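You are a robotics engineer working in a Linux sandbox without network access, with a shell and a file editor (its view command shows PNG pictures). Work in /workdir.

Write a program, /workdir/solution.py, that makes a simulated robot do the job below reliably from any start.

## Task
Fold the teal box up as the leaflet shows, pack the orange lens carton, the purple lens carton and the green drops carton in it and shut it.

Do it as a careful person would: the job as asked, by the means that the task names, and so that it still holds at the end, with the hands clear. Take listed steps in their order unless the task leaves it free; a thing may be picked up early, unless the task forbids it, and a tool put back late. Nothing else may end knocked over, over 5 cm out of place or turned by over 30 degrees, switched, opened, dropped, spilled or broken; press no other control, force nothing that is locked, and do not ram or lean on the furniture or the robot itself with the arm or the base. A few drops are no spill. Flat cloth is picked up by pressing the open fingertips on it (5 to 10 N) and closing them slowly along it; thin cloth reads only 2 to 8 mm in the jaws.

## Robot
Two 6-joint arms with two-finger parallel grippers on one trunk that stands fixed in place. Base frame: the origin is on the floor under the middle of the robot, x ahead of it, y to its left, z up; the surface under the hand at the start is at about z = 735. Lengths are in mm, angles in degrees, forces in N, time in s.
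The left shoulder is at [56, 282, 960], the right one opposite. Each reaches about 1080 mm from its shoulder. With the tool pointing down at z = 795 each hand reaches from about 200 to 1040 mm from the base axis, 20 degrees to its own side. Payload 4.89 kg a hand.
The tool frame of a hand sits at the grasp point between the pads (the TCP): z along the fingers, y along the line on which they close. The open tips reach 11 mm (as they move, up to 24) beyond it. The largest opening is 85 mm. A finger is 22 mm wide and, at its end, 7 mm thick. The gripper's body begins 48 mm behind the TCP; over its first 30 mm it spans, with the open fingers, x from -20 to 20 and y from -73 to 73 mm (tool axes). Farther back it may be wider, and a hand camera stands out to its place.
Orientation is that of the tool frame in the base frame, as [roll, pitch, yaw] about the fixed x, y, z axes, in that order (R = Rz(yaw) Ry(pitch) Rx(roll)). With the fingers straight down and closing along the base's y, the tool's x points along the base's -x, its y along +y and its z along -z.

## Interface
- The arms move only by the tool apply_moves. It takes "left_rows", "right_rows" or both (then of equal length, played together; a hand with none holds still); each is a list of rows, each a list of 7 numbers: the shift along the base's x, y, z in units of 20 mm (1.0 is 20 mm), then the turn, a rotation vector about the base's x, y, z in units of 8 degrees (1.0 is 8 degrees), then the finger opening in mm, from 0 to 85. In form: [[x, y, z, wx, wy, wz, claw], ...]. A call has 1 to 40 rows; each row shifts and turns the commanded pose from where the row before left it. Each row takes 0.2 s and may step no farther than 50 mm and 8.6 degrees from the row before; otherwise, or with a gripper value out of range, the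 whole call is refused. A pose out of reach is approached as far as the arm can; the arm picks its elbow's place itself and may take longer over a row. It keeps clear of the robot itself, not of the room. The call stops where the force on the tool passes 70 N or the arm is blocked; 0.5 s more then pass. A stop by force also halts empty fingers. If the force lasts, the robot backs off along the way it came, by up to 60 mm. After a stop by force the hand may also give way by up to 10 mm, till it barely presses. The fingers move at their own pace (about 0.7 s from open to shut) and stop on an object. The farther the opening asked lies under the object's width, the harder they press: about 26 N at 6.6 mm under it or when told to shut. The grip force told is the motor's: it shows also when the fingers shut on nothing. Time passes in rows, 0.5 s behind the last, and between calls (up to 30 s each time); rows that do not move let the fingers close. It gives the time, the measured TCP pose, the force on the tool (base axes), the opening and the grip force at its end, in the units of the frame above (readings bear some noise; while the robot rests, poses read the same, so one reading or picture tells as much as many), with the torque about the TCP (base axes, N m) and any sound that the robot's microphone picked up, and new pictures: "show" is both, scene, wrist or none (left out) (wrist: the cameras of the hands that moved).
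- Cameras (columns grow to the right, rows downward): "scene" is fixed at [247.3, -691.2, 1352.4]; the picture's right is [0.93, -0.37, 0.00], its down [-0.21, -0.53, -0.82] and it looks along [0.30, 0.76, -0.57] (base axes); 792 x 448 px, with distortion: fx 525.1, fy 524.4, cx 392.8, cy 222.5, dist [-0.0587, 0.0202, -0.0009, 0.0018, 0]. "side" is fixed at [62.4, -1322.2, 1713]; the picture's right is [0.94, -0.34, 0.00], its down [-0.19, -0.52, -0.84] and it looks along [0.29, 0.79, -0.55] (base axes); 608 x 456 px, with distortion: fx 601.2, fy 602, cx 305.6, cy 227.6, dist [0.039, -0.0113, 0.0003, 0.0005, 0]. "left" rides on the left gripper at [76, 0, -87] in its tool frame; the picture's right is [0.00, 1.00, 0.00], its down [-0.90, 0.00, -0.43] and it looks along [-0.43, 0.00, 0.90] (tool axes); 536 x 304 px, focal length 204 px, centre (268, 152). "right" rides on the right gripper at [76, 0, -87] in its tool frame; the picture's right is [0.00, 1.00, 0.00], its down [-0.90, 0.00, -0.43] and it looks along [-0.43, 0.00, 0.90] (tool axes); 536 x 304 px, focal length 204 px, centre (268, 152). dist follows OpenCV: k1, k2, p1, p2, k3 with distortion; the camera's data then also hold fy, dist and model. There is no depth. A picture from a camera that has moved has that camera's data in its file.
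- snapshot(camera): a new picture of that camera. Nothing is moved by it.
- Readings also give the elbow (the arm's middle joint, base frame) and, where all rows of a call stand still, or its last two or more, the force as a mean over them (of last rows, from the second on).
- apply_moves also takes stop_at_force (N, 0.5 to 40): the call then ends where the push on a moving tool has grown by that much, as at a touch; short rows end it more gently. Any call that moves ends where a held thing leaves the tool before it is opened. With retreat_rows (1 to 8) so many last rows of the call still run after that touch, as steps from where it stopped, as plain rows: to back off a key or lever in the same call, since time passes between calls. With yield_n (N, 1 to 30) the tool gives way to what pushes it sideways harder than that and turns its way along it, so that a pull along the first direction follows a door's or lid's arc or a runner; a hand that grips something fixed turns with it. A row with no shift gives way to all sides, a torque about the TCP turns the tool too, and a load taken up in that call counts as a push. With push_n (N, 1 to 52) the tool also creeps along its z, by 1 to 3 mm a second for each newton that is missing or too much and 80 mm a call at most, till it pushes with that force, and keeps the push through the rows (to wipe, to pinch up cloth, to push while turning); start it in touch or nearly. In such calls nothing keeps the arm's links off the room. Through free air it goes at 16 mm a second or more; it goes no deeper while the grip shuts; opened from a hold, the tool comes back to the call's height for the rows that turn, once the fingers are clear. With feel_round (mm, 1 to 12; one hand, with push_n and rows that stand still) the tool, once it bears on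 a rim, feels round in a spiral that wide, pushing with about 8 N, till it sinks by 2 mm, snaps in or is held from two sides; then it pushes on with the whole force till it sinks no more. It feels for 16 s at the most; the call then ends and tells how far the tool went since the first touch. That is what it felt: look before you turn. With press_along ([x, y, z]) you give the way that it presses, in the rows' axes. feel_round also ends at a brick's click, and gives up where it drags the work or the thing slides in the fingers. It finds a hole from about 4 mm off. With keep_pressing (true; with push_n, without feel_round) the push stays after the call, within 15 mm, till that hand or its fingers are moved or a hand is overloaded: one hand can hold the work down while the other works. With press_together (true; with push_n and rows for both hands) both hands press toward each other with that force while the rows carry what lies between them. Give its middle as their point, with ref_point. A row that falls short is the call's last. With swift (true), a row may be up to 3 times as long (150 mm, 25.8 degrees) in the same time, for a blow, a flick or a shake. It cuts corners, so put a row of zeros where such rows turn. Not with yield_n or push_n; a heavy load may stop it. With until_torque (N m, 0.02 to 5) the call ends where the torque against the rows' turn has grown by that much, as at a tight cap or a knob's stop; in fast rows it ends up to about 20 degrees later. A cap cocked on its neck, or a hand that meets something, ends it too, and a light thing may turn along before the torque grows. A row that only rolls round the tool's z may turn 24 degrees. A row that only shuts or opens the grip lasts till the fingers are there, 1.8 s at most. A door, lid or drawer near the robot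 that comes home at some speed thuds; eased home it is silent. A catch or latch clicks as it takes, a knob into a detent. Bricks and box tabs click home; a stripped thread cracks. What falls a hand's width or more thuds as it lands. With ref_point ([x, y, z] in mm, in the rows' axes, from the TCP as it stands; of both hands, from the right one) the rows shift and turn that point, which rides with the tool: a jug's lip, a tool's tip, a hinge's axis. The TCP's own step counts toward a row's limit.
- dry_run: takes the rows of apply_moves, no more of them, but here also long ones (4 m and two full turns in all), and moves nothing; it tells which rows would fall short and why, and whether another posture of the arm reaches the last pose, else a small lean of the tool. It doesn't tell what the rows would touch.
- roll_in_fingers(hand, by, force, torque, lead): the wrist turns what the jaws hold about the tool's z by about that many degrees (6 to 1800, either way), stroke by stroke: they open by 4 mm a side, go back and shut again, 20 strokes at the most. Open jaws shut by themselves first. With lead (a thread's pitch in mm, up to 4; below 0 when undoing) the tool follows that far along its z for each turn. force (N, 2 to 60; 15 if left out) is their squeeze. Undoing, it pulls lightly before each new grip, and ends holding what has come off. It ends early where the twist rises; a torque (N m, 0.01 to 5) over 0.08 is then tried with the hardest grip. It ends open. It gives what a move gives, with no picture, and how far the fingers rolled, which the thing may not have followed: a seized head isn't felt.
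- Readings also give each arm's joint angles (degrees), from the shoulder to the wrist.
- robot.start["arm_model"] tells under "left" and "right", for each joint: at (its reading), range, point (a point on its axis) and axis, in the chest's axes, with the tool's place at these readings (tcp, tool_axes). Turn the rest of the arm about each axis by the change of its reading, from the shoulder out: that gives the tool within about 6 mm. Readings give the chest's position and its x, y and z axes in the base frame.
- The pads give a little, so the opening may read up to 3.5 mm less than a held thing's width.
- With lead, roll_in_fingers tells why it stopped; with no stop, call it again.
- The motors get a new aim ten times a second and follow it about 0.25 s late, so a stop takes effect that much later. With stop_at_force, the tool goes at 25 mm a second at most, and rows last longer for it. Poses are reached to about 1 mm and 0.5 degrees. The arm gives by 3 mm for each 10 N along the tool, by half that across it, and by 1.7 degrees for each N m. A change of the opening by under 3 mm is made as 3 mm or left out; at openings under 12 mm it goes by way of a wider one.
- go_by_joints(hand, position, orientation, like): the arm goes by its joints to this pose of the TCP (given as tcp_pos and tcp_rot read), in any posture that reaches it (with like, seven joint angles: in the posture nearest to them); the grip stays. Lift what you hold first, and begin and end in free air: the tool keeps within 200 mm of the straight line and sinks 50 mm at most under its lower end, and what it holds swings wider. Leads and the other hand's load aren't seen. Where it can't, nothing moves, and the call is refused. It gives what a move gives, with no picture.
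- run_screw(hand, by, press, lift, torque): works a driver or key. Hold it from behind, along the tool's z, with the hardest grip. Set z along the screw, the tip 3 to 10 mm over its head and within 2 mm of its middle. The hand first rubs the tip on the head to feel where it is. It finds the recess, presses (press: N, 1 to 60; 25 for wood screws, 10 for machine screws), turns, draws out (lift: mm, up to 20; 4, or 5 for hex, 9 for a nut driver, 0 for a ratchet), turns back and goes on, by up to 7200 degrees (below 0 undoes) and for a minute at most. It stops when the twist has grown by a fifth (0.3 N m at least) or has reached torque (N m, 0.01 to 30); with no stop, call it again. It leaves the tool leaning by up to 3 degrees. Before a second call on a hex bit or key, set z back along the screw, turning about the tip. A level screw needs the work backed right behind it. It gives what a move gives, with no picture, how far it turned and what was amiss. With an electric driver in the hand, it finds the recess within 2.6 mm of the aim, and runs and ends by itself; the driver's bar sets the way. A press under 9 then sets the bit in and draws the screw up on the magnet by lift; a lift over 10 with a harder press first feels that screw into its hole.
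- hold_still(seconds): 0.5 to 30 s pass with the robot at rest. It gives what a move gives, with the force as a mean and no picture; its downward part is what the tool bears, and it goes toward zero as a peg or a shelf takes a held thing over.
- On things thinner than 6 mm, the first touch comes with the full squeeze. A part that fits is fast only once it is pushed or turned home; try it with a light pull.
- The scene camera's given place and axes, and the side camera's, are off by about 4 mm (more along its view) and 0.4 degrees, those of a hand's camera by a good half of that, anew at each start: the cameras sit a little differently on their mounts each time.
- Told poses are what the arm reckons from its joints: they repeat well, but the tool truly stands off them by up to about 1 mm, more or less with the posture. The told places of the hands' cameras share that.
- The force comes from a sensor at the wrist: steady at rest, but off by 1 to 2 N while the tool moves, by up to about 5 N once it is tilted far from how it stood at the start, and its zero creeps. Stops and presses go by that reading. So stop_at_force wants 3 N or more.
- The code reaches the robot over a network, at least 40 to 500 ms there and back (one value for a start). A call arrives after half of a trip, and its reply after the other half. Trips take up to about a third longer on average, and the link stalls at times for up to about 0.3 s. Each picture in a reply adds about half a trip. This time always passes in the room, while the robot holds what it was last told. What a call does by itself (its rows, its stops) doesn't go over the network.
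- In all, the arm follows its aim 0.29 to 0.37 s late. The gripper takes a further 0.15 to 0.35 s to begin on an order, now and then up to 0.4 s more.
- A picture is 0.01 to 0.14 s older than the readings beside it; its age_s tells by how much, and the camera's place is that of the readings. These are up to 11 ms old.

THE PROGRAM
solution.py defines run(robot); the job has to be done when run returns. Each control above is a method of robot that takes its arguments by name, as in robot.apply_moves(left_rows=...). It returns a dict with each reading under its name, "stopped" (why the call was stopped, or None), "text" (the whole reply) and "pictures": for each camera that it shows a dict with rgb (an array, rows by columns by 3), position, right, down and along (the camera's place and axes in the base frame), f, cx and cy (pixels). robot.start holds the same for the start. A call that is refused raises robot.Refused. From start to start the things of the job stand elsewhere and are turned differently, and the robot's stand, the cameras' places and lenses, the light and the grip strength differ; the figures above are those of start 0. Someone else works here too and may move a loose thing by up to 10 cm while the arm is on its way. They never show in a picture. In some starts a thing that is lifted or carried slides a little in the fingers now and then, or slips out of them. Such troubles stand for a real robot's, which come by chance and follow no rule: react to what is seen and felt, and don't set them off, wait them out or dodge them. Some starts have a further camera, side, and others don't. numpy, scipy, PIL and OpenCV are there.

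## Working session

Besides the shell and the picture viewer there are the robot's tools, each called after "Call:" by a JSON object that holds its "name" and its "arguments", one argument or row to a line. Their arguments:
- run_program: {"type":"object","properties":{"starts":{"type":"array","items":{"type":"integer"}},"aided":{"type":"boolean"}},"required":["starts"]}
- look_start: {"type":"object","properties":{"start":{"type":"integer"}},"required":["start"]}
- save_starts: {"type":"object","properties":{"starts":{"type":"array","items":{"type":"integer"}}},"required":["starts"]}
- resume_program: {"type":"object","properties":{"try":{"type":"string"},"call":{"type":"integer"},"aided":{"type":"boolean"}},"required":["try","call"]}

Start 0 reads:
t: 0.0
left_tcp_pos: [561.2, 271.1, 980.0]
left_tcp_rot: [-180.0, 0.0, 180.0]
left_wrist_force: [0.0, 0.0, 0.0]
left_moment: [0.0, 0.0, 0.0]
left_opening: 85.1
left_grasp_force: 0.0
left_joint angles: [1.7, 6.4, 0.0, 107.7, 114.1, 90.0, 1.7]
left_elbow: [106.9, 412.1, 1381.9]
right_tcp_pos: [707.2, -315.2, 1002.6]
right_tcp_rot: [180.0, 0.0, -180.0]
right_wrist_force: [0.0, 0.0, 0.0]
right_moment: [0.0, 0.0, 0.0]
right_opening: 85.1
right_grasp_force: 0.1
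right_joint angles: [-2.6, 22.8, 0.0, 83.2, 105.9, 90.0, -2.6]
right_elbow: [224.9, -419.8, 1351.9]
chest position: [0.2, -0.1, 959.9]
chest axes: [[1.0, 0.0004, 0.0], [-0.0004, 1.0, 0.0], [0.0, 0.0, 1.0]]
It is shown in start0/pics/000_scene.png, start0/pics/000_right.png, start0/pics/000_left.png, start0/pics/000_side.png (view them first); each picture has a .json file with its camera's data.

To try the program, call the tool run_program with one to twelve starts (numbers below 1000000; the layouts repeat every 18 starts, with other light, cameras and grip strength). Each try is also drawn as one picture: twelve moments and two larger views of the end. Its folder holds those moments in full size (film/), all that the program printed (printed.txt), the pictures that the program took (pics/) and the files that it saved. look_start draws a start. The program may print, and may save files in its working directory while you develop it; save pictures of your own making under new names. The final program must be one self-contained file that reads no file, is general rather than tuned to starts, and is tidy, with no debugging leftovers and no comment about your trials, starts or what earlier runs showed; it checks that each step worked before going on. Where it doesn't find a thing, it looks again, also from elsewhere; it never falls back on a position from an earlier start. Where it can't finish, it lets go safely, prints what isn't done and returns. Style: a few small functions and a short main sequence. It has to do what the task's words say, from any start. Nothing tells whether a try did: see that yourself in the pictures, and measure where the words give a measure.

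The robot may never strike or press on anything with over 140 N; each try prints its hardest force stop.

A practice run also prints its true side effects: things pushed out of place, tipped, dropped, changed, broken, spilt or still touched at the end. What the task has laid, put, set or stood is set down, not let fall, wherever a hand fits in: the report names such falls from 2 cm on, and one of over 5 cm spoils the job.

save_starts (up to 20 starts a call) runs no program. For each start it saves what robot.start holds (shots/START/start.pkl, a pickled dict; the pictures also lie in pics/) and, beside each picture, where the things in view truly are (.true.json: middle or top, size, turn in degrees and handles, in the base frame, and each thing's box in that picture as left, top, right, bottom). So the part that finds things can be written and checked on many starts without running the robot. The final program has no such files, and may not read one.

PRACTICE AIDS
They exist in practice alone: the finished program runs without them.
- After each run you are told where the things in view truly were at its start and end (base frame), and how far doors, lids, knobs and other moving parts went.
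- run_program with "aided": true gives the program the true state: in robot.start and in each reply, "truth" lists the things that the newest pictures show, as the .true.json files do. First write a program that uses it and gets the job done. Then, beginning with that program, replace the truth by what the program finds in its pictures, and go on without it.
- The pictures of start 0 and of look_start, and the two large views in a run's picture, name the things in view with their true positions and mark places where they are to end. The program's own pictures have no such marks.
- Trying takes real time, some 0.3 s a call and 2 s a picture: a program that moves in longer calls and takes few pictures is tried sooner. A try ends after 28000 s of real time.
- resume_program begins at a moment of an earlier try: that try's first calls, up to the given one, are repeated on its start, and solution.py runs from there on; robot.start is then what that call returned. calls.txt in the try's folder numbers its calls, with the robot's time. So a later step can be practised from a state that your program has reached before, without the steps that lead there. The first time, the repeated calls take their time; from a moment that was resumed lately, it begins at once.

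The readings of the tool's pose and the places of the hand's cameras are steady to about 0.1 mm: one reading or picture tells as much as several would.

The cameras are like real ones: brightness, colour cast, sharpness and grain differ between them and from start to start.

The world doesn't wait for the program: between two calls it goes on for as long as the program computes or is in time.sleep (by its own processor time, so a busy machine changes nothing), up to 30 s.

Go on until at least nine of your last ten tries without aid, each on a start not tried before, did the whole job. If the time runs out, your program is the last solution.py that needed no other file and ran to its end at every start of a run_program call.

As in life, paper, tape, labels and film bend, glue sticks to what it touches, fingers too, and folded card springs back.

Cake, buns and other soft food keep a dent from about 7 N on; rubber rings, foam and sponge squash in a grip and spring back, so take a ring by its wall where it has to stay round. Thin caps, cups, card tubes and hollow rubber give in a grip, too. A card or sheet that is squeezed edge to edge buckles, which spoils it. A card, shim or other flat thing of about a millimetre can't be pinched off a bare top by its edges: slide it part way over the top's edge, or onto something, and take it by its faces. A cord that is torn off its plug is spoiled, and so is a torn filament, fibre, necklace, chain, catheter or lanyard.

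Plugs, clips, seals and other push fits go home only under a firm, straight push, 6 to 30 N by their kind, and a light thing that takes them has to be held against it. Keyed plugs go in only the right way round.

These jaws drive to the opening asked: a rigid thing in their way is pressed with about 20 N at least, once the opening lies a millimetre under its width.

```bash
cd /workdir; ls -laR . | head -60; cat start0/pics/*.json; nproc; free -g; python3 -V
```

```text
.:
total 16
drwxr-xr-x  4 agent agent 4096 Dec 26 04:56 .
drwxr-xr-x 22 root  root  4096 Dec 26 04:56 ..
drwxr-xr-x  2 agent agent 4096 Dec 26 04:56 pics
drwxr-xr-x  3 agent agent 4096 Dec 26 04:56 start0

./pics:
total 8
drwxr-xr-x 2 agent agent 4096 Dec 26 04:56 .
drwxr-xr-x 4 agent agent 4096 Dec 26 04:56 ..

./start0:
total 12
drwxr-xr-x 3 agent agent 4096 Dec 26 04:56 .
drwxr-xr-x 4 agent agent 4096 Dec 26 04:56 ..
drwxr-xr-x 2 agent agent 4096 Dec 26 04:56 pics

./start0/pics:
total 1304
drwxr-xr-x 2 agent agent   4096 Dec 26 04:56 .
drwxr-xr-x 3 agent agent   4096 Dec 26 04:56 ..
-rw-r--r-- 1 agent agent    194 Jan  1  1970 000_left.json
-rw-r--r-- 1 agent agent 268138 Jan  1  1970 000_left.png
-rw-r--r-- 1 agent agent    192 Jan  1  1970 000_right.json
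-rw-r--r-- 1 agent agent 161096 Jan  1  1970 000_right.png
-rw-r--r-- 1 agent agent    275 Jan  1  1970 000_scene.json
-rw-r--r-- 1 agent agent 461190 Jan  1  1970 000_scene.png
-rw-r--r-- 1 agent agent    271 Jan  1  1970 000_side.json
-rw-r--r-- 1 agent agent 412836 Jan  1  1970 000_side.png
{"position": [485.5, 270.9, 1067.4], "right": [0.0002, 1.0, -0.0012], "down": [0.9025, 0.0003, 0.4305], "along": [0.4305, -0.0012, -0.9025], "f": 203.9, "cx": 268.0, "cy": 152.0, "age_s": 0.027}{"position": [631.9, -316.0, 1089.4], "right": [0.0003, 1.0, -0.0007], "down": [0.9026, 0.0, 0.4306], "along": [0.4306, -0.0008, -0.9026], "f": 203.9, "cx": 268.0, "cy": 152.0, "age_s": 0.056}{"position": [247.3, -691.2, 1352.4], "right": [0.929, -0.3702, 0.0], "down": [-0.2116, -0.5309, -0.8206], "along": [0.3038, 0.7623, -0.5715], "f": 525.1, "cx": 392.8, "cy": 222.5, "fy": 524.4, "dist": [-0.0587, 0.0202, -0.0009, 0.0018, 0], "model": "radial", "age_s": 0.029}{"position": [62.4, -1322.2, 1713.0], "right": [0.9397, -0.342, 0.0], "down": [-0.188, -0.5165, -0.8354], "along": [0.2857, 0.785, -0.5497], "f": 601.2, "cx": 305.6, "cy": 227.6, "fy": 602.0, "dist": [0.039, -0.0113, 0.0003, 0.0005, 0], "model": "radial", "age_s": 0.034}2
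               total        used        free      shared  buff/cache   available
Mem:               3           0           3           0           0           3
Swap:              0           0           0
Python 3.13.15
```

View /workdir/start0/pics/000_scene.png

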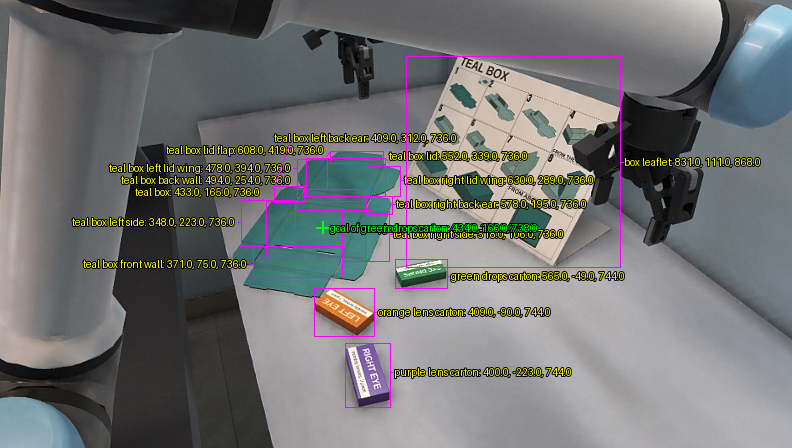

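View /workdir/start0/pics/000_right.png

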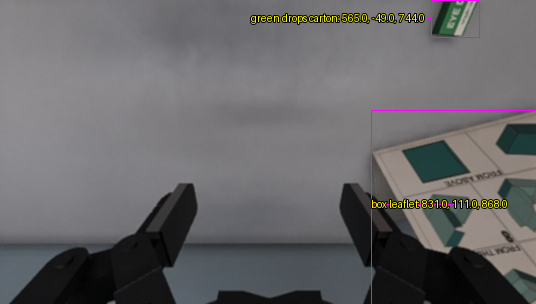

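View /workdir/start0/pics/000_left.png

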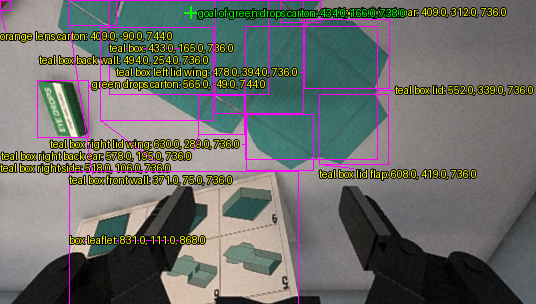

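View /workdir/start0/pics/000_side.png

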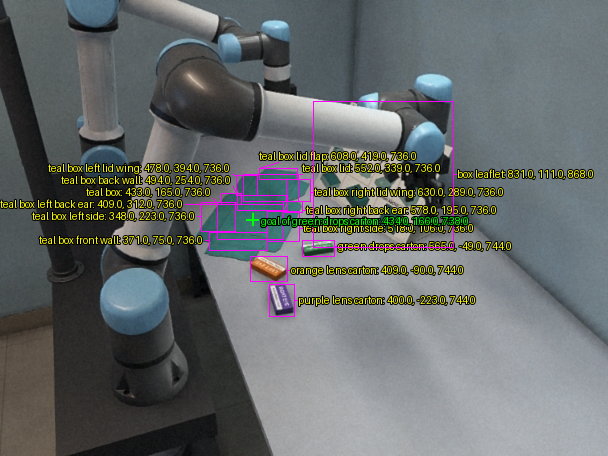

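Call:
{"name": "save_starts", "arguments": {
  "starts": [0,1,2,3,4,5,6,7,8,9,10,11,12,13,14,15,16,17]
}}

```text
shots/0: start.pkl, pics/000_scene.true.json, pics/000_right.true.json, pics/000_left.true.json, pics/000_side.true.json
shots/1: start.pkl, pics/000_scene.true.json, pics/000_right.true.json, pics/000_left.true.json, pics/000_side.true.json
shots/2: start.pkl, pics/000_scene.true.json, pics/000_right.true.json, pics/000_left.true.json, pics/000_side.true.json
shots/3: start.pkl, pics/000_scene.true.json, pics/000_right.true.json, pics/000_left.true.json, pics/000_side.true.json
shots/4: start.pkl, pics/000_scene.true.json, pics/000_right.true.json, pics/000_left.true.json, pics/000_side.true.json
shots/5: start.pkl, pics/000_scene.true.json, pics/000_right.true.json, pics/000_left.true.json, pics/000_side.true.json
shots/6: start.pkl, pics/000_scene.true.json, pics/000_right.true.json, pics/000_left.true.json, pics/000_side.true.json
shots/7: start.pkl, pics/000_scene.true.json, pics/000_right.true.json, pics/000_left.true.json, pics/000_side.true.json
shots/8: start.pkl, pics/000_scene.true.json, pics/000_right.true.json, pics/000_left.true.json, pics/000_side.true.json
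shots/9: start.pkl, pics/000_scene.true.json, pics/000_right.true.json, pics/000_left.true.json, pics/000_side.true.json
shots/10: start.pkl, pics/000_scene.true.json, pics/000_right.true.json, pics/000_left.true.json, pics/000_side.true.json
shots/11: start.pkl, pics/000_scene.true.json, pics/000_right.true.json, pics/000_left.true.json, pics/000_side.true.json
shots/12: start.pkl, pics/000_scene.true.json, pics/000_right.true.json, pics/000_left.true.json, pics/000_side.true.json
shots/13: start.pkl, pics/000_scene.true.json, pics/000_right.true.json, pics/000_left.true.json, pics/000_side.true.json
shots/14: start.pkl, pics/000_scene.true.json, pics/000_right.true.json, pics/000_left.true.json, pics/000_side.true.json
shots/15: start.pkl, pics/000_scene.true.json, pics/000_right.true.json, pics/000_left.true.json, pics/000_side.true.json
shots/16: start.pkl, pics/000_scene.true.json, pics/000_right.true.json, pics/000_left.true.json, pics/000_side.true.json
shots/17: start.pkl, pics/000_scene.true.json, pics/000_right.true.json, pics/000_left.true.json, pics/000_side.true.json
```

```bash
cd /workdir; ls shots/0/pics; cat shots/0/pics/000_scene.true.json; python3 -c "
import pickle
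s=pickle.load(open('shots/0/start.pkl','rb'))
for k,v in s.items():
    if k=='pictures': print({c:{a:(b.shape if hasattr(b,'shape') else b) for a,b in p.items()} for c,p in v.items()})
    else: print(k,v)
"; pip list 2>/dev/null
```

```text
000_left.json
000_left.png
000_left.true.json
000_right.json
000_right.png
000_right.true.json
000_scene.json
000_scene.png
000_scene.true.json
000_side.json
000_side.png
000_side.true.json
{"time_s": 0.0, "things": [{"name": "teal box", "centre": [433.0, 165.0, 736.0], "size": [153.0, 163.0, 3.0], "yaw": -35.0, "tilt": 0, "foot_top_z": [735.0, 738.0], "box": [266, 201, 365, 257]}, {"name": "orange lens carton", "centre": [409.0, -90.0, 744.0], "size": [92.0, 44.0, 19.0], "yaw": 121.0, "tilt": 0, "foot_top_z": [735.0, 754.0], "box": [314, 288, 374, 336]}, {"name": "teal box inside", "top": [434.0, 166.0, 738.0], "size": [126.0, 126.0], "yaw": -35.0}, {"name": "purple lens carton", "centre": [400.0, -223.0, 744.0], "size": [92.0, 44.0, 19.0], "yaw": -96.0, "tilt": 0, "foot_top_z": [735.0, 754.0], "box": [345, 343, 390, 407]}, {"name": "green drops carton", "centre": [565.0, -49.0, 744.0], "size": [84.0, 36.0, 18.0], "yaw": 175.0, "tilt": 0, "foot_top_z": [735.0, 753.0], "box": [395, 259, 447, 288]}, {"name": "teal box lid", "centre": [552.0, 339.0, 736.0], "moves": "turns", "axis": [0.82, -0.57, 0.0], "pivot": [509.0, 275.0, 736.0], "now": 0.0, "shut_open": [90.0, 0.0], "box": [306, 158, 385, 196]}, {"name": "teal box back wall", "centre": [494.0, 254.0, 736.0], "moves": "turns", "axis": [0.82, -0.57, 0.0], "pivot": [479.0, 232.0, 736.0], "now": -0.0, "shut_open": [90.0, 0.0], "box": [297, 189, 371, 210]}, {"name": "teal box right lid wing", "centre": [630.0, 289.0, 736.0], "handles": [[651.0, 290.0, 736.0]], "moves": "turns", "axis":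 [-0.57, -0.82, 0.0], "pivot": [612.0, 298.0, 736.0], "now": 0.0, "shut_open": [90.0, 0.0], "box": [369, 166, 400, 196]}, {"name": "teal box right back ear", "centre": [578.0, 195.0, 736.0], "handles": [[588.0, 216.0, 736.0]], "moves": "turns", "axis": [0.82, -0.57, 0.0], "pivot": [562.0, 170.0, 736.0], "now": 0.0, "shut_open": [90.0, 0.0], "box": [366, 196, 392, 214]}, {"name": "teal box left lid wing", "centre": [478.0, 394.0, 736.0], "handles": [[472.0, 413.0, 736.0]], "moves": "turns", "axis": [0.57, 0.82, 0.0], "pivot": [493.0, 379.0, 736.0], "now": 0.0, "shut_open": [90.0, 0.0], "box": [297, 159, 327, 189]}, {"name": "teal box lid flap", "centre": [608.0, 419.0, 736.0], "handles": [[617.0, 432.0, 736.0]], "moves": "turns", "axis": [0.82, -0.57, 0.0], "pivot": [596.0, 401.0, 736.0], "now": 0.0, "shut_open": [90.0, 0.0], "box": [330, 151, 383, 163]}, {"name": "teal box left back ear", "centre": [409.0, 312.0, 736.0], "handles": [[430.0, 324.0, 736.0]], "moves": "turns", "axis": [0.82, -0.57, 0.0], "pivot": [391.0, 288.0, 736.0], "now": 0.0, "shut_open": [90.0, 0.0], "box": [274, 186, 304, 202]}, {"name": "teal box right side", "centre": [518.0, 106.0, 736.0], "moves": "turns", "axis": [-0.57, -0.82, 0.0], "pivot": [496.0, 121.0, 736.0], "now": -0.0, "shut_open": [90.0, 0.0], "box": [342, 211, 389, 261]}, {"name": "teal box left side", "centre": [348.0, 223.0, 736.0], "moves": "turns", "axis": [0.57, 0.82, 0.0], "pivot": [370.0, 208.0, 736.0], "now": -0.0, "shut_open": [90.0, 0.0], "box": [241, 200, 295, 246]}, {"name": "box leaflet", "centre": [831.0, 111.0, 868.0], "size": [420.0, 193.0, 265.0], "yaw": -73.0, "tilt": 0, "foot_top_z": [735.0, 1000.0], "box": [406, 56, 620, 267]}, {"name": "teal box front wall", "centre": [371.0, 75.0, 736.0], "moves": "turns", "axis":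 [-0.82, 0.57, 0.0], "pivot": [386.0, 97.0, 736.0], "now": -0.0, "shut_open": [90.0, 0.0], "box": [253, 246, 342, 277]}]}stopped None
text t: 0.0
left_tcp_pos: [561.2, 271.1, 980.0]
left_tcp_rot: [-180.0, 0.0, 180.0]
left_wrist_force: [0.0, 0.0, 0.0]
left_moment: [0.0, 0.0, 0.0]
left_opening: 85.1
left_grasp_force: 0.0
left_joint angles: [1.7, 6.4, 0.0, 107.7, 114.1, 90.0, 1.7]
left_elbow: [106.9, 412.1, 1381.9]
right_tcp_pos: [707.2, -315.2, 1002.6]
right_tcp_rot: [180.0, 0.0, -180.0]
right_wrist_force: [0.0, 0.0, 0.0]
right_moment: [0.0, 0.0, 0.0]
right_opening: 85.1
right_grasp_force: 0.1
right_joint angles: [-2.6, 22.8, 0.0, 83.2, 105.9, 90.0, -2.6]
right_elbow: [224.9, -419.8, 1351.9]
chest position: [0.2, -0.1, 959.9]
chest axes: [[1.0, 0.0004, 0.0], [-0.0004, 1.0, 0.0], [0.0, 0.0, 1.0]]
t 0.0
left_tcp_pos [561.2, 271.1, 980.0]
left_tcp_rot [-180.0, 0.0, 180.0]
left_wrist_force [0.0, 0.0, 0.0]
left_moment [0.0, 0.0, 0.0]
left_opening 85.1
left_grasp_force 0.0
left_joint angles [1.7, 6.4, 0.0, 107.7, 114.1, 90.0, 1.7]
left_elbow [106.9, 412.1, 1381.9]
right_tcp_pos [707.2, -315.2, 1002.6]
right_tcp_rot [180.0, 0.0, -180.0]
right_wrist_force [0.0, 0.0, 0.0]
right_moment [0.0, 0.0, 0.0]
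right_opening 85.1
right_grasp_force 0.1
right_joint angles [-2.6, 22.8, 0.0, 83.2, 105.9, 90.0, -2.6]
right_elbow [224.9, -419.8, 1351.9]
chest position [0.2, -0.1, 959.9]
chest axes [[1.0, 0.0004, 0.0], [-0.0004, 1.0, 0.0], [0.0, 0.0, 1.0]]
{'scene': {'position': (3,), 'right': (3,), 'down': (3,), 'along': (3,), 'f': 525.1, 'cx': 392.8, 'cy': 222.5, 'fy': 524.4, 'dist': (5,), 'model': 'radial', 'age_s': 0.029, 'rgb': (448, 792, 3)}, 'right': {'position': (3,), 'right': (3,), 'down': (3,), 'along': (3,), 'f': 203.9, 'cx': 268.0, 'cy': 152.0, 'age_s': 0.056, 'rgb': (304, 536, 3)}, 'left': {'position': (3,), 'right': (3,), 'down': (3,), 'along': (3,), 'f': 203.9, 'cx': 268.0, 'cy': 152.0, 'age_s': 0.027, 'rgb': (304, 536, 3)}, 'side': {'position': (3,), 'right': (3,), 'down': (3,), 'along': (3,), 'f': 601.2, 'cx': 305.6, 'cy': 227.6, 'fy': 602.0, 'dist': (5,), 'model': 'radial', 'age_s': 0.034, 'rgb': (456, 608, 3)}}
arm_model {'left': {'at': [1.7, 6.44, 0.0, 107.69, 114.14, 89.96, 1.71], 'range': [[-170.0, 170.0], [-95.0, 112.0], [0.0, 0.0], [2.0, 164.0], [-66.0, 273.0], [-170.0, 170.0], [-175.0, 175.0]], 'point': [[60.0, 420.0, 0.0], [55.9, 282.1, 0.0], [55.9, 282.1, 0.0], [107.5, 411.6, 422.3], [465.0, 401.0, 262.1], [461.3, 274.0, 262.1], [561.2, 271.0, 162.1]], 'axis': [[0.0, 0.0, -1.0], [0.0297, 0.9996, 0.0], [0.0, 0.0, 0.0], [0.0297, 0.9996, 0.0], [-0.0297, -0.9996, 0.0], [0.9996, -0.0297, 0.0002], [-0.0001, 0.0007, 1.0]], 'slides': [False, False, False, False, False, False, False], 'tcp': [561.3, 270.9, 20.0], 'tool_axes': [[-1.0, -0.0002, -0.0001], [-0.0002, 1.0, -0.0007], [0.0001, -0.0007, -1.0]]}, 'right': {'at': [-2.6, 22.76, 0.0, 83.15, 105.92, 90.01, -2.62], 'range': [[-170.0, 170.0], [-95.0, 112.0], [0.0, 0.0], [2.0, 164.0], [-66.0, 273.0], [-170.0, 170.0],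 [-175.0, 175.0]], 'point': [[60.0, -420.0, 0.0], [66.3, -282.1, 0.0], [66.3, -282.1, 0.0], [224.6, -420.5, 391.9], [601.2, -437.6, 284.4], [606.9, -310.7, 284.4], [706.8, -315.3, 184.5]], 'axis': [[0.0, 0.0, 1.0], [0.0454, 0.999, 0.0], [0.0, 0.0, 0.0], [0.0454, 0.999, 0.0], [-0.0454, -0.999, 0.0], [-0.999, 0.0454, -0.0001], [0.0001, -0.0002, -1.0]], 'slides': [False, False, False, False, False, False, False], 'tcp': [706.8, -315.3, 42.4], 'tool_axes': [[-1.0, -0.0003, -0.0001], [-0.0003, 1.0, -0.0002], [0.0001, -0.0002, -1.0]]}}
```

View /workdir/shots/0/pics/000_scene.png

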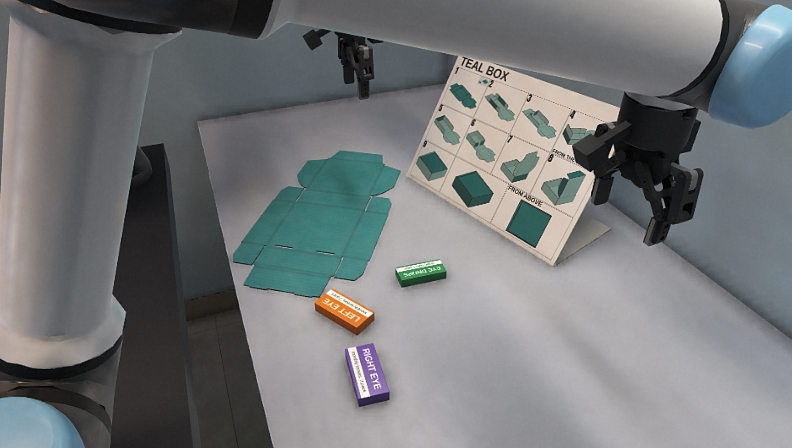

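```bash
cd /workdir; mkdir -p v; cat > mont.py <<'E'
import sys
from PIL import Image, ImageDraw
def mont(files,out,cols=3,scale=1.0,labels=None,crop=None):
    ims=[Image.open(f).convert('RGB') for f in files]
    if crop: ims=[i.crop(crop) for i in ims]
    ims=[i.resize((int(i.width*scale),int(i.height*scale)),Image.LANCZOS) for i in ims]
    w=max(i.width for i in ims);h=max(i.height for i in ims)
    rows=(len(ims)+cols-1)//cols
    M=Image.new('RGB',(w*cols,h*rows))
    for k,i in enumerate(ims):
        M.paste(i,((k%cols)*w,(k//cols)*h))
        ImageDraw.Draw(M).text(((k%cols)*w+3,(k//cols)*h+3),labels[k] if labels else files[k][-28:],fill=(255,255,0))
    M.save(out)
if __name__=='__main__':
    mont(sys.argv[4:],sys.argv[1],int(sys.argv[2]),float(sys.argv[3]))
E
python3 mont.py v/a.png 3 0.8 shots/{0,1,2,3,4,5,6,7,8}/pics/000_scene.png; python3 mont.py v/b.png 3 0.8 shots/{9,10,11,12,13,14,15,16,17}/pics/000_scene.png
python3 - <<'E'
import json,pickle
for s in range(18):
    T={}
    for c in ['scene','left','right','side']:
        try:
            for t in json.load(open(f'shots/{s}/pics/000_{c}.true.json'))['things']: T[t['name']]=t
        except Exception as e: pass
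    st=pickle.load(open(f'shots/{s}/start.pkl','rb'))
    print(s,st['left_tcp_pos'],st['right_tcp_pos'],st['chest position'],list(st['pictures']))
    for n,t in T.items():
        if 'size' in t: print('   ',n,t.get('centre',t.get('top')),t['size'],t['yaw'])
E
```

```text
0 [561.2, 271.1, 980.0] [707.2, -315.2, 1002.6] [0.2, -0.1, 959.9] ['scene', 'right', 'left', 'side']
    teal box [433.0, 165.0, 736.0] [153.0, 163.0, 3.0] -35.0
    orange lens carton [409.0, -90.0, 744.0] [92.0, 44.0, 19.0] 121.0
    teal box inside [434.0, 166.0, 738.0] [126.0, 126.0] -35.0
    purple lens carton [400.0, -223.0, 744.0] [92.0, 44.0, 19.0] -96.0
    green drops carton [565.0, -49.0, 744.0] [84.0, 36.0, 18.0] 175.0
    box leaflet [831.0, 111.0, 868.0] [420.0, 193.0, 265.0] -73.0
1 [550.1, 107.6, 1012.4] [558.3, -320.9, 1024.6] [0.0, -0.1, 959.9] ['scene', 'right', 'left', 'side']
    teal box [454.0, 60.0, 736.0] [153.0, 163.0, 3.0] 33.0
    orange lens carton [705.0, -192.0, 744.0] [92.0, 44.0, 19.0] 29.0
    teal box inside [453.0, 61.0, 738.0] [126.0, 126.0] 33.0
    purple lens carton [427.0, -228.0, 744.0] [92.0, 44.0, 19.0] -87.0
    green drops carton [545.0, -234.0, 744.0] [84.0, 36.0, 18.0] 116.0
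2 [587.7, 189.6, 1007.2] [617.5, -405.1, 1067.2] [0.1, -0.1, 960.2] ['scene', 'right', 'left', 'side']
    teal box [452.0, 145.0, 736.0] [153.0, 163.0, 3.0] 1.0
    orange lens carton [559.0, -322.0, 744.0] [92.0, 44.0, 19.0] 42.0
    teal box inside [452.0, 146.0, 738.0] [126.0, 126.0] 1.0
    purple lens carton [389.0, -286.0, 744.0] [92.0, 44.0, 19.0] -69.0
    green drops carton [567.0, -116.0, 744.0] [84.0, 36.0, 18.0] -111.0
    box leaflet [813.0, 43.0, 868.0] [420.0, 193.0, 265.0] -85.0
3 [550.4, 104.8, 1005.0] [533.9, -445.9, 1068.6] [0.0, -0.0, 959.9] ['scene', 'right', 'left', 'side']
    teal box [398.0, 132.0, 736.0] [153.0, 163.0, 3.0] -25.0
    orange lens carton [508.0, -350.0, 744.0] [92.0, 44.0, 19.0] -9.0
    teal box inside [398.0, 133.0, 738.0] [126.0, 126.0] -25.0
    purple lens carton [551.0, -198.0, 744.0] [92.0, 44.0, 19.0] -6.0
    green drops carton [312.0, -253.0, 744.0] [84.0, 36.0, 18.0] -93.0
    box leaflet [754.0, 122.0, 868.0] [420.0, 193.0, 265.0] -86.0
4 [513.0, 391.1, 1059.5] [554.7, -82.8, 1041.2] [0.1, 0.1, 959.9] ['scene', 'right', 'left', 'side']
    teal box [470.0, 240.0, 736.0] [153.0, 163.0, 3.0] 13.0
    orange lens carton [420.0, -185.0, 744.0] [92.0, 44.0, 19.0] -81.0
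    teal box inside [470.0, 242.0, 738.0] [126.0, 126.0] 13.0
    purple lens carton [516.0, -77.0, 744.0] [92.0, 44.0, 19.0] 136.0
    green drops carton [313.0, -8.0, 744.0] [84.0, 36.0, 18.0] -5.0
    box leaflet [758.0, 276.0, 868.0] [420.0, 193.0, 265.0] -80.0
5 [602.1, 193.2, 1026.5] [597.4, -350.6, 1038.2] [-0.1, 0.0, 959.9] ['scene', 'right', 'left', 'side']
    teal box [606.0, 109.0, 736.0] [153.0, 163.0, 3.0] -9.0
    orange lens carton [530.0, -340.0, 744.0] [92.0, 44.0, 19.0] -175.0
    teal box inside [606.0, 111.0, 738.0] [126.0, 126.0] -9.0
    purple lens carton [346.0, -192.0, 744.0] [92.0, 44.0, 19.0] 86.0
    green drops carton [446.0, -219.0, 744.0] [84.0, 36.0, 18.0] 165.0
6 [680.8, 399.1, 968.2] [541.4, -144.6, 1021.2] [0.0, -0.0, 960.1] ['scene', 'right', 'left', 'side']
    teal box [502.0, 185.0, 736.0] [153.0, 163.0, 3.0] -27.0
    orange lens carton [509.0, -169.0, 744.0] [92.0, 44.0, 19.0] -154.0
    teal box inside [503.0, 187.0, 738.0] [126.0, 126.0] -27.0
    purple lens carton [323.0, -148.0, 744.0] [92.0, 44.0, 19.0] 112.0
    green drops carton [618.0, -68.0, 744.0] [84.0, 36.0, 18.0] -14.0
7 [591.8, 351.0, 991.8] [546.6, -123.8, 1017.7] [-0.0, 0.0, 959.9] ['scene', 'right', 'left', 'side']
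    teal box [463.0, 311.0, 736.0] [153.0, 163.0, 3.0] -36.0
    orange lens carton [362.0, -137.0, 744.0] [92.0, 44.0, 19.0] 171.0
    teal box inside [464.0, 312.0, 738.0] [126.0, 126.0] -36.0
    purple lens carton [380.0, -44.0, 744.0] [92.0, 44.0, 19.0] -19.0
    green drops carton [532.0, -165.0, 744.0] [84.0, 36.0, 18.0] -131.0
    box leaflet [829.0, 178.0, 868.0] [420.0, 193.0, 265.0] -78.0
8 [564.0, 451.7, 1060.6] [601.6, -99.6, 1015.9] [0.2, 0.1, 960.1] ['scene', 'right', 'left', 'side']
    teal box [421.0, 273.0, 736.0] [153.0, 163.0, 3.0] 11.0
    orange lens carton [353.0, 0.0, 744.0] [92.0, 44.0, 19.0] -80.0
    teal box inside [420.0, 274.0, 738.0] [126.0, 126.0] 11.0
    purple lens carton [476.0, -10.0, 744.0] [92.0, 44.0, 19.0] -34.0
    green drops carton [481.0, -116.0, 744.0] [84.0, 36.0, 18.0] 47.0
    box leaflet [756.0, 395.0, 868.0] [420.0, 193.0, 265.0] -80.0
9 [542.6, 141.5, 1063.3] [519.4, -397.7, 971.8] [0.1, 0.2, 959.9] ['scene', 'right', 'left', 'side']
    teal box [460.0, 81.0, 736.0] [153.0, 163.0, 3.0] -21.0
    orange lens carton [416.0, -291.0, 744.0] [92.0, 44.0, 19.0] 68.0
    teal box inside [460.0, 83.0, 738.0] [126.0, 126.0] -21.0
    purple lens carton [543.0, -221.0, 744.0] [92.0, 44.0, 19.0] -90.0
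    green drops carton [640.0, -127.0, 744.0] [84.0, 36.0, 18.0] -50.0
    box leaflet [835.0, 227.0, 868.0] [420.0, 193.0, 265.0] -103.0
10 [520.3, 427.8, 1019.0] [553.2, -92.2, 1006.6] [0.1, -0.1, 960.0] ['scene', 'right', 'left', 'side']
    teal box [429.0, 249.0, 736.0] [153.0, 163.0, 3.0] -24.0
    orange lens carton [327.0, -17.0, 744.0] [92.0, 44.0, 19.0] -29.0
    teal box inside [429.0, 251.0, 738.0] [126.0, 126.0] -24.0
    purple lens carton [403.0, -130.0, 744.0] [92.0, 44.0, 19.0] 170.0
    green drops carton [525.0, -46.0, 744.0] [84.0, 36.0, 18.0] 3.0
11 [645.7, 322.9, 974.7] [605.7, -175.4, 987.9] [-0.1, 0.0, 960.0] ['scene', 'right', 'left', 'side']
    teal box [584.0, 203.0, 736.0] [153.0, 163.0, 3.0] 10.0
    orange lens carton [371.0, -185.0, 744.0] [92.0, 44.0, 19.0] 57.0
    teal box inside [584.0, 205.0, 738.0] [126.0, 126.0] 10.0
    purple lens carton [605.0, -129.0, 744.0] [92.0, 44.0, 19.0] 116.0
    green drops carton [376.0, 121.0, 744.0] [84.0, 36.0, 18.0] 166.0
    box leaflet [874.0, 193.0, 868.0] [420.0, 193.0, 265.0] -87.0
12 [688.6, 204.7, 978.7] [521.6, -298.2, 988.6] [0.1, -0.1, 960.1] ['scene', 'right', 'left', 'side']
    teal box [605.0, 62.0, 736.0] [153.0, 163.0, 3.0] 3.0
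    orange lens carton [423.0, -286.0, 744.0] [92.0, 44.0, 19.0] 70.0
    teal box inside [605.0, 64.0, 738.0] [126.0, 126.0] 3.0
    purple lens carton [370.0, -64.0, 744.0] [92.0, 44.0, 19.0] -173.0
    green drops carton [571.0, -217.0, 744.0] [84.0, 36.0, 18.0] 127.0
    box leaflet [884.0, 166.0, 868.0] [420.0, 193.0, 265.0] -102.0
13 [539.2, 153.7, 1014.8] [568.7, -246.6, 1040.4] [0.0, -0.1, 960.0] ['scene', 'right', 'left', 'side']
    teal box [522.0, 128.0, 736.0] [153.0, 163.0, 3.0] 15.0
    orange lens carton [679.0, -192.0, 744.0] [92.0, 44.0, 19.0] 64.0
    teal box inside [522.0, 129.0, 738.0] [126.0, 126.0] 15.0
    purple lens carton [514.0, -176.0, 744.0] [92.0, 44.0, 19.0] 150.0
    green drops carton [320.0, -105.0, 744.0] [84.0, 36.0, 18.0] 120.0
14 [509.1, 376.3, 985.8] [643.1, -169.7, 987.1] [0.1, -0.1, 959.9] ['scene', 'right', 'left', 'side']
    teal box [473.0, 245.0, 736.0] [153.0, 163.0, 3.0] 26.0
    orange lens carton [368.0, -80.0, 744.0] [92.0, 44.0, 19.0] 67.0
    teal box inside [472.0, 247.0, 738.0] [126.0, 126.0] 26.0
    purple lens carton [488.0, -85.0, 744.0] [92.0, 44.0, 19.0] 157.0
    green drops carton [676.0, -17.0, 744.0] [84.0, 36.0, 18.0] -12.0
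    box leaflet [807.0, 337.0, 868.0] [420.0, 193.0, 265.0] -94.0
15 [530.3, 182.1, 1062.1] [669.3, -368.2, 1008.5] [-0.0, -0.1, 959.9] ['scene', 'right', 'left', 'side']
    teal box [647.0, 108.0, 736.0] [153.0, 163.0, 3.0] -15.0
    orange lens carton [370.0, -140.0, 744.0] [92.0, 44.0, 19.0] 115.0
    teal box inside [648.0, 110.0, 738.0] [126.0, 126.0] -15.0
    purple lens carton [593.0, -311.0, 744.0] [92.0, 44.0, 19.0] 22.0
    green drops carton [484.0, -177.0, 744.0] [84.0, 36.0, 18.0] 162.0
16 [732.6, 334.0, 968.4] [488.5, -275.6, 1071.2] [-0.1, -0.1, 959.8] ['scene', 'right', 'left', 'side']
    teal box [455.0, 111.0, 736.0] [153.0, 163.0, 3.0] 35.0
    orange lens carton [367.0, -117.0, 744.0] [92.0, 44.0, 19.0] 65.0
    teal box inside [454.0, 112.0, 738.0] [126.0, 126.0] 35.0
    purple lens carton [496.0, -182.0, 744.0] [92.0, 44.0, 19.0] 40.0
    green drops carton [694.0, -64.0, 744.0] [84.0, 36.0, 18.0] 176.0
    box leaflet [873.0, 238.0, 868.0] [420.0, 193.0, 265.0] -107.0
17 [527.0, 190.7, 976.0] [676.5, -242.7, 1012.4] [-0.1, 0.1, 960.1] ['scene', 'right', 'left', 'side']
    teal box [743.0, 220.0, 736.0] [153.0, 163.0, 3.0] -174.0
    orange lens carton [625.0, -198.0, 744.0] [92.0, 44.0, 19.0] 32.0
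    teal box inside [743.0, 218.0, 738.0] [126.0, 126.0] -174.0
    purple lens carton [807.0, -258.0, 744.0] [92.0, 44.0, 19.0] -165.0
    green drops carton [599.0, -75.0, 744.0] [84.0, 36.0, 18.0] -170.0
```

View /workdir/v/a.png

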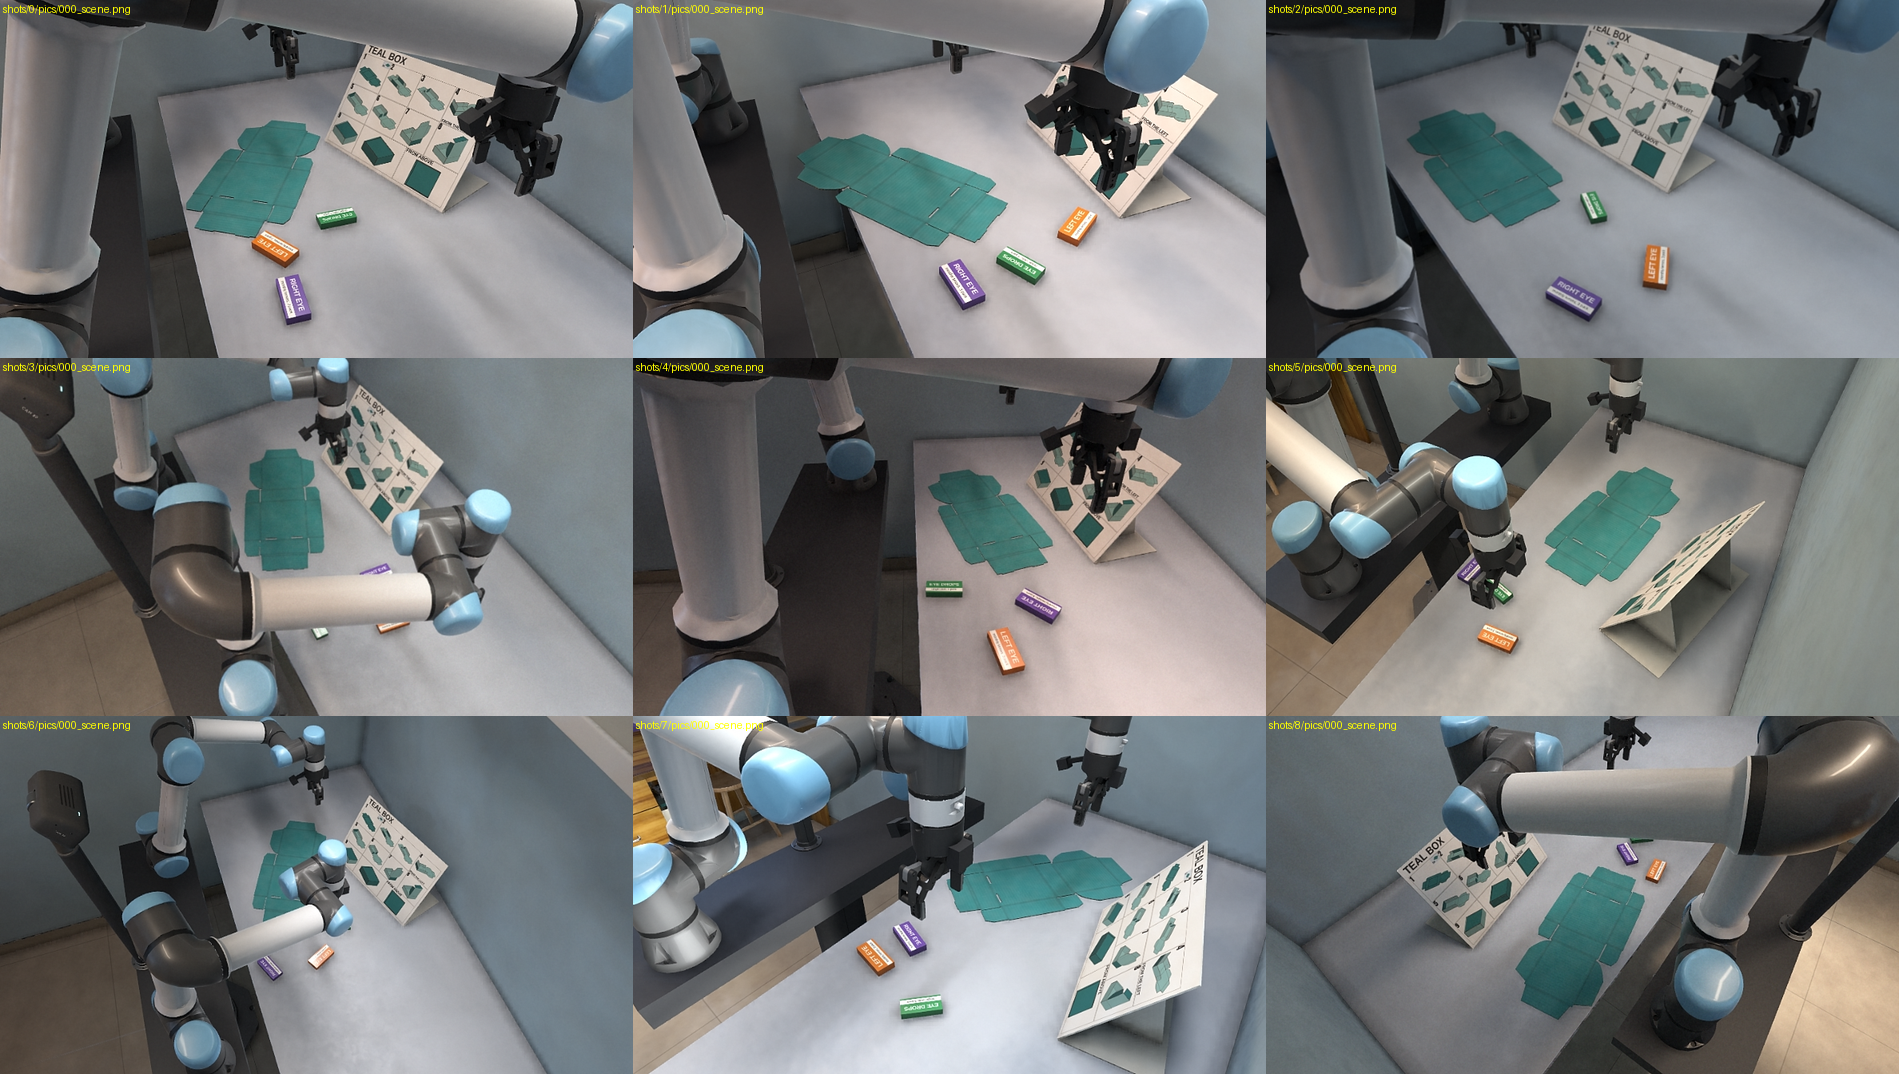

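View /workdir/v/b.png

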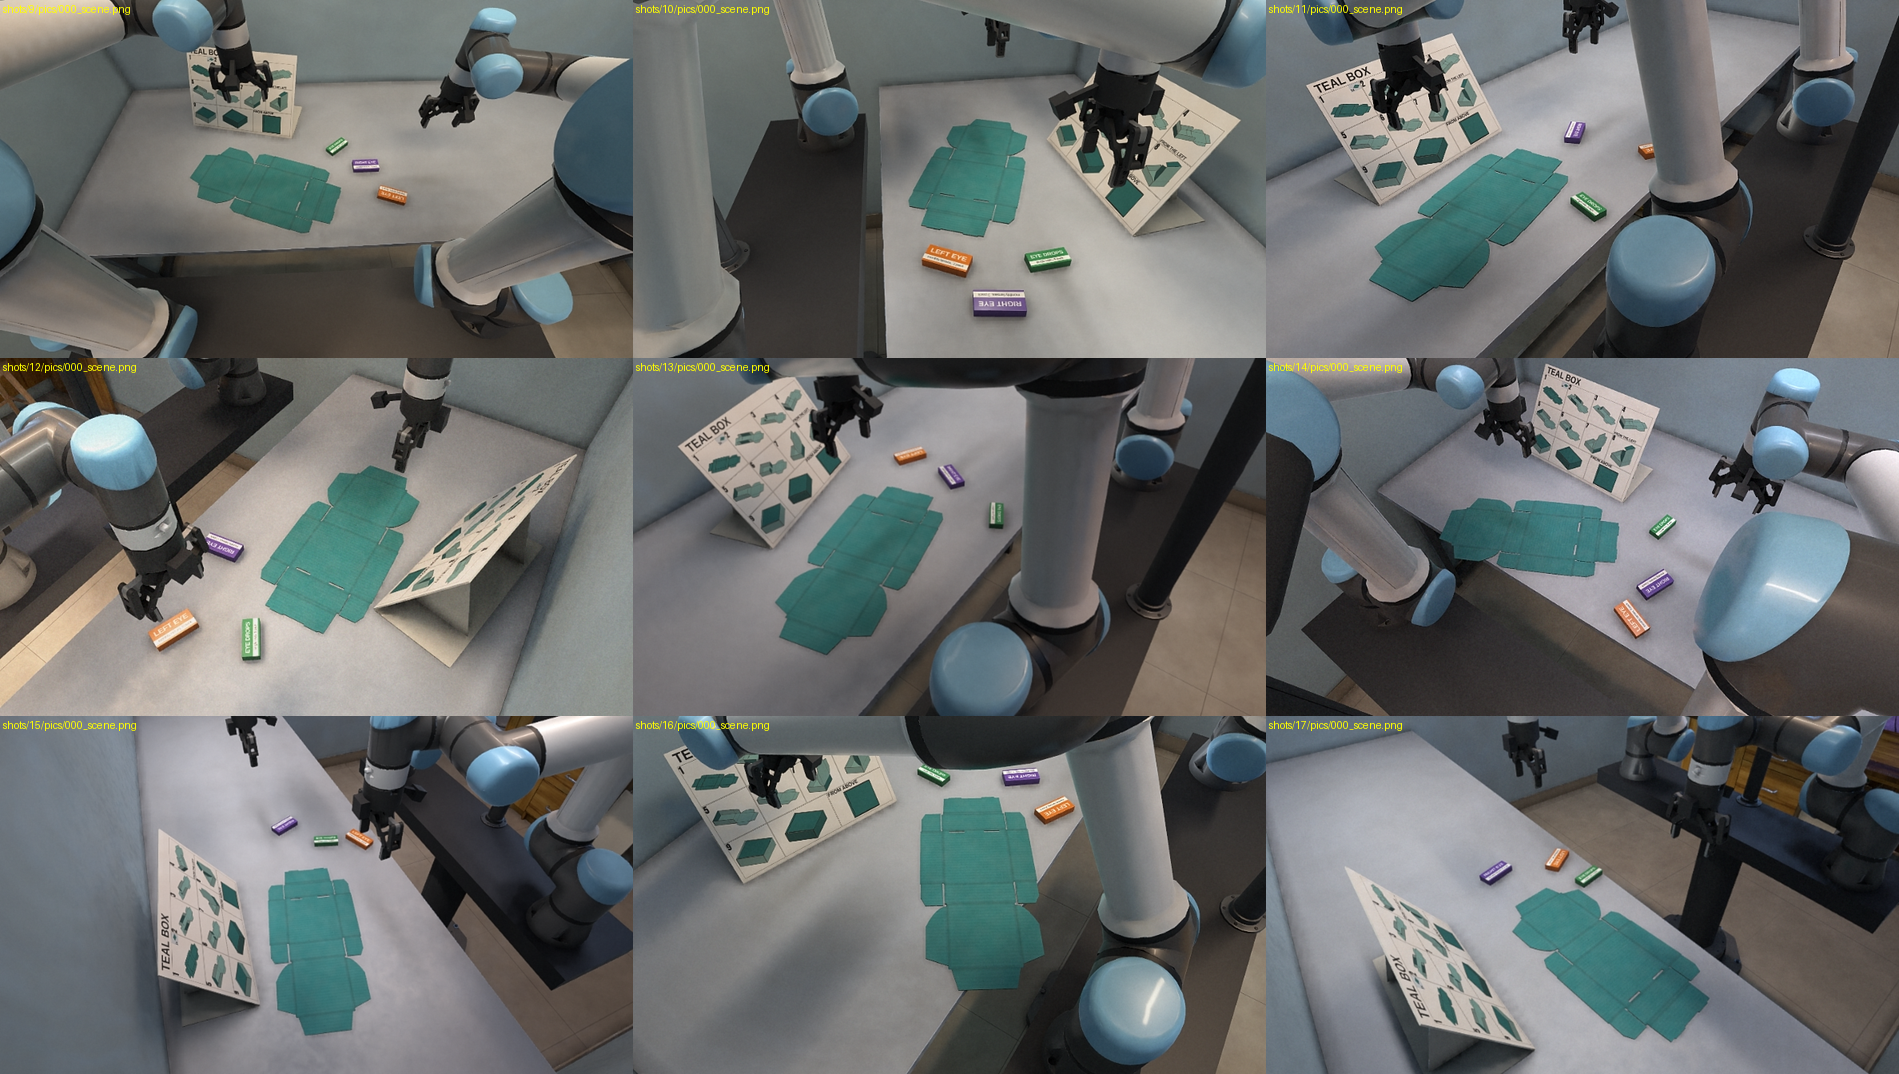

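```bash
cd /workdir; cat > solution.py <<'E'
import numpy as np, os, sys
from scipy.spatial.transform import Rotation as Rot

class Arms:
    def __init__(s, robot):
        s.robot=robot; s.r=robot.start
        s.p={h:np.array(s.r[h+'_tcp_pos'],float) for h in('left','right')}
        s.R={h:Rot.from_euler('xyz',s.r[h+'_tcp_rot'],degrees=True).as_matrix() for h in('left','right')}
        s.g={h:85. for h in('left','right')}
    def go(s,h,p,R=None,g=None,show='none',**kw):
        p=np.array(p,float); R=s.R[h] if R is None else R; g=s.g[h] if g is None else g
        d=p-s.p[h]; w=Rot.from_matrix(R@s.R[h].T).as_rotvec(degrees=True)
        n=int(max(1,np.ceil(np.linalg.norm(d)/40),np.ceil(np.linalg.norm(w)/8)))
        rows=[list(d/n/20)+list(w/n/8)+[g]]*n
        s.r=s.robot.apply_moves(**{h+'_rows':rows},show=show,**kw)
        s.p[h]=p;s.R[h]=R;s.g[h]=g
        print(h,p.round(),s.r[h+'_tcp_pos'],s.r['stopped'],s.r[h+'_joint angles'])
        return s.r

def frame(z,x):
    z=np.array(z,float);z/=np.linalg.norm(z);x=np.array(x,float);x-=z*(x@z);x/=np.linalg.norm(x)
    return np.c_[x,np.cross(z,x),z]

def run(robot):
    print(os.getcwd(),os.listdir('.'),__file__)
    A=Arms(robot)
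    print(robot.start['truth'])
    # blank from above
    R=frame([-0.43,0,-0.9],[-1,0,0])
    cam=np.array([76,0,-87.])
    for c in ([452,145,1050],[452,30,930],[452,200,930],[452,380,930]):
        A.go('left',np.array(c)-R@cam,R,show='wrist')
    A.go('left',[500,200,1050],frame([0,0,-1],[-1,0,0]))
    a=np.radians(35)
    R=frame([np.sin(a),0,-np.cos(a)],[-1,0,0])
    for c in ([580,43,1000],[660,160,1020],[660,43,1020],[670,-70,1020],[620,-70,920],[610,43,920],[600,160,920]):
        r=A.go('left',np.array(c)-R@cam,R,show='wrist')
    print(r['text'])
E
```

```text
(no output)
```

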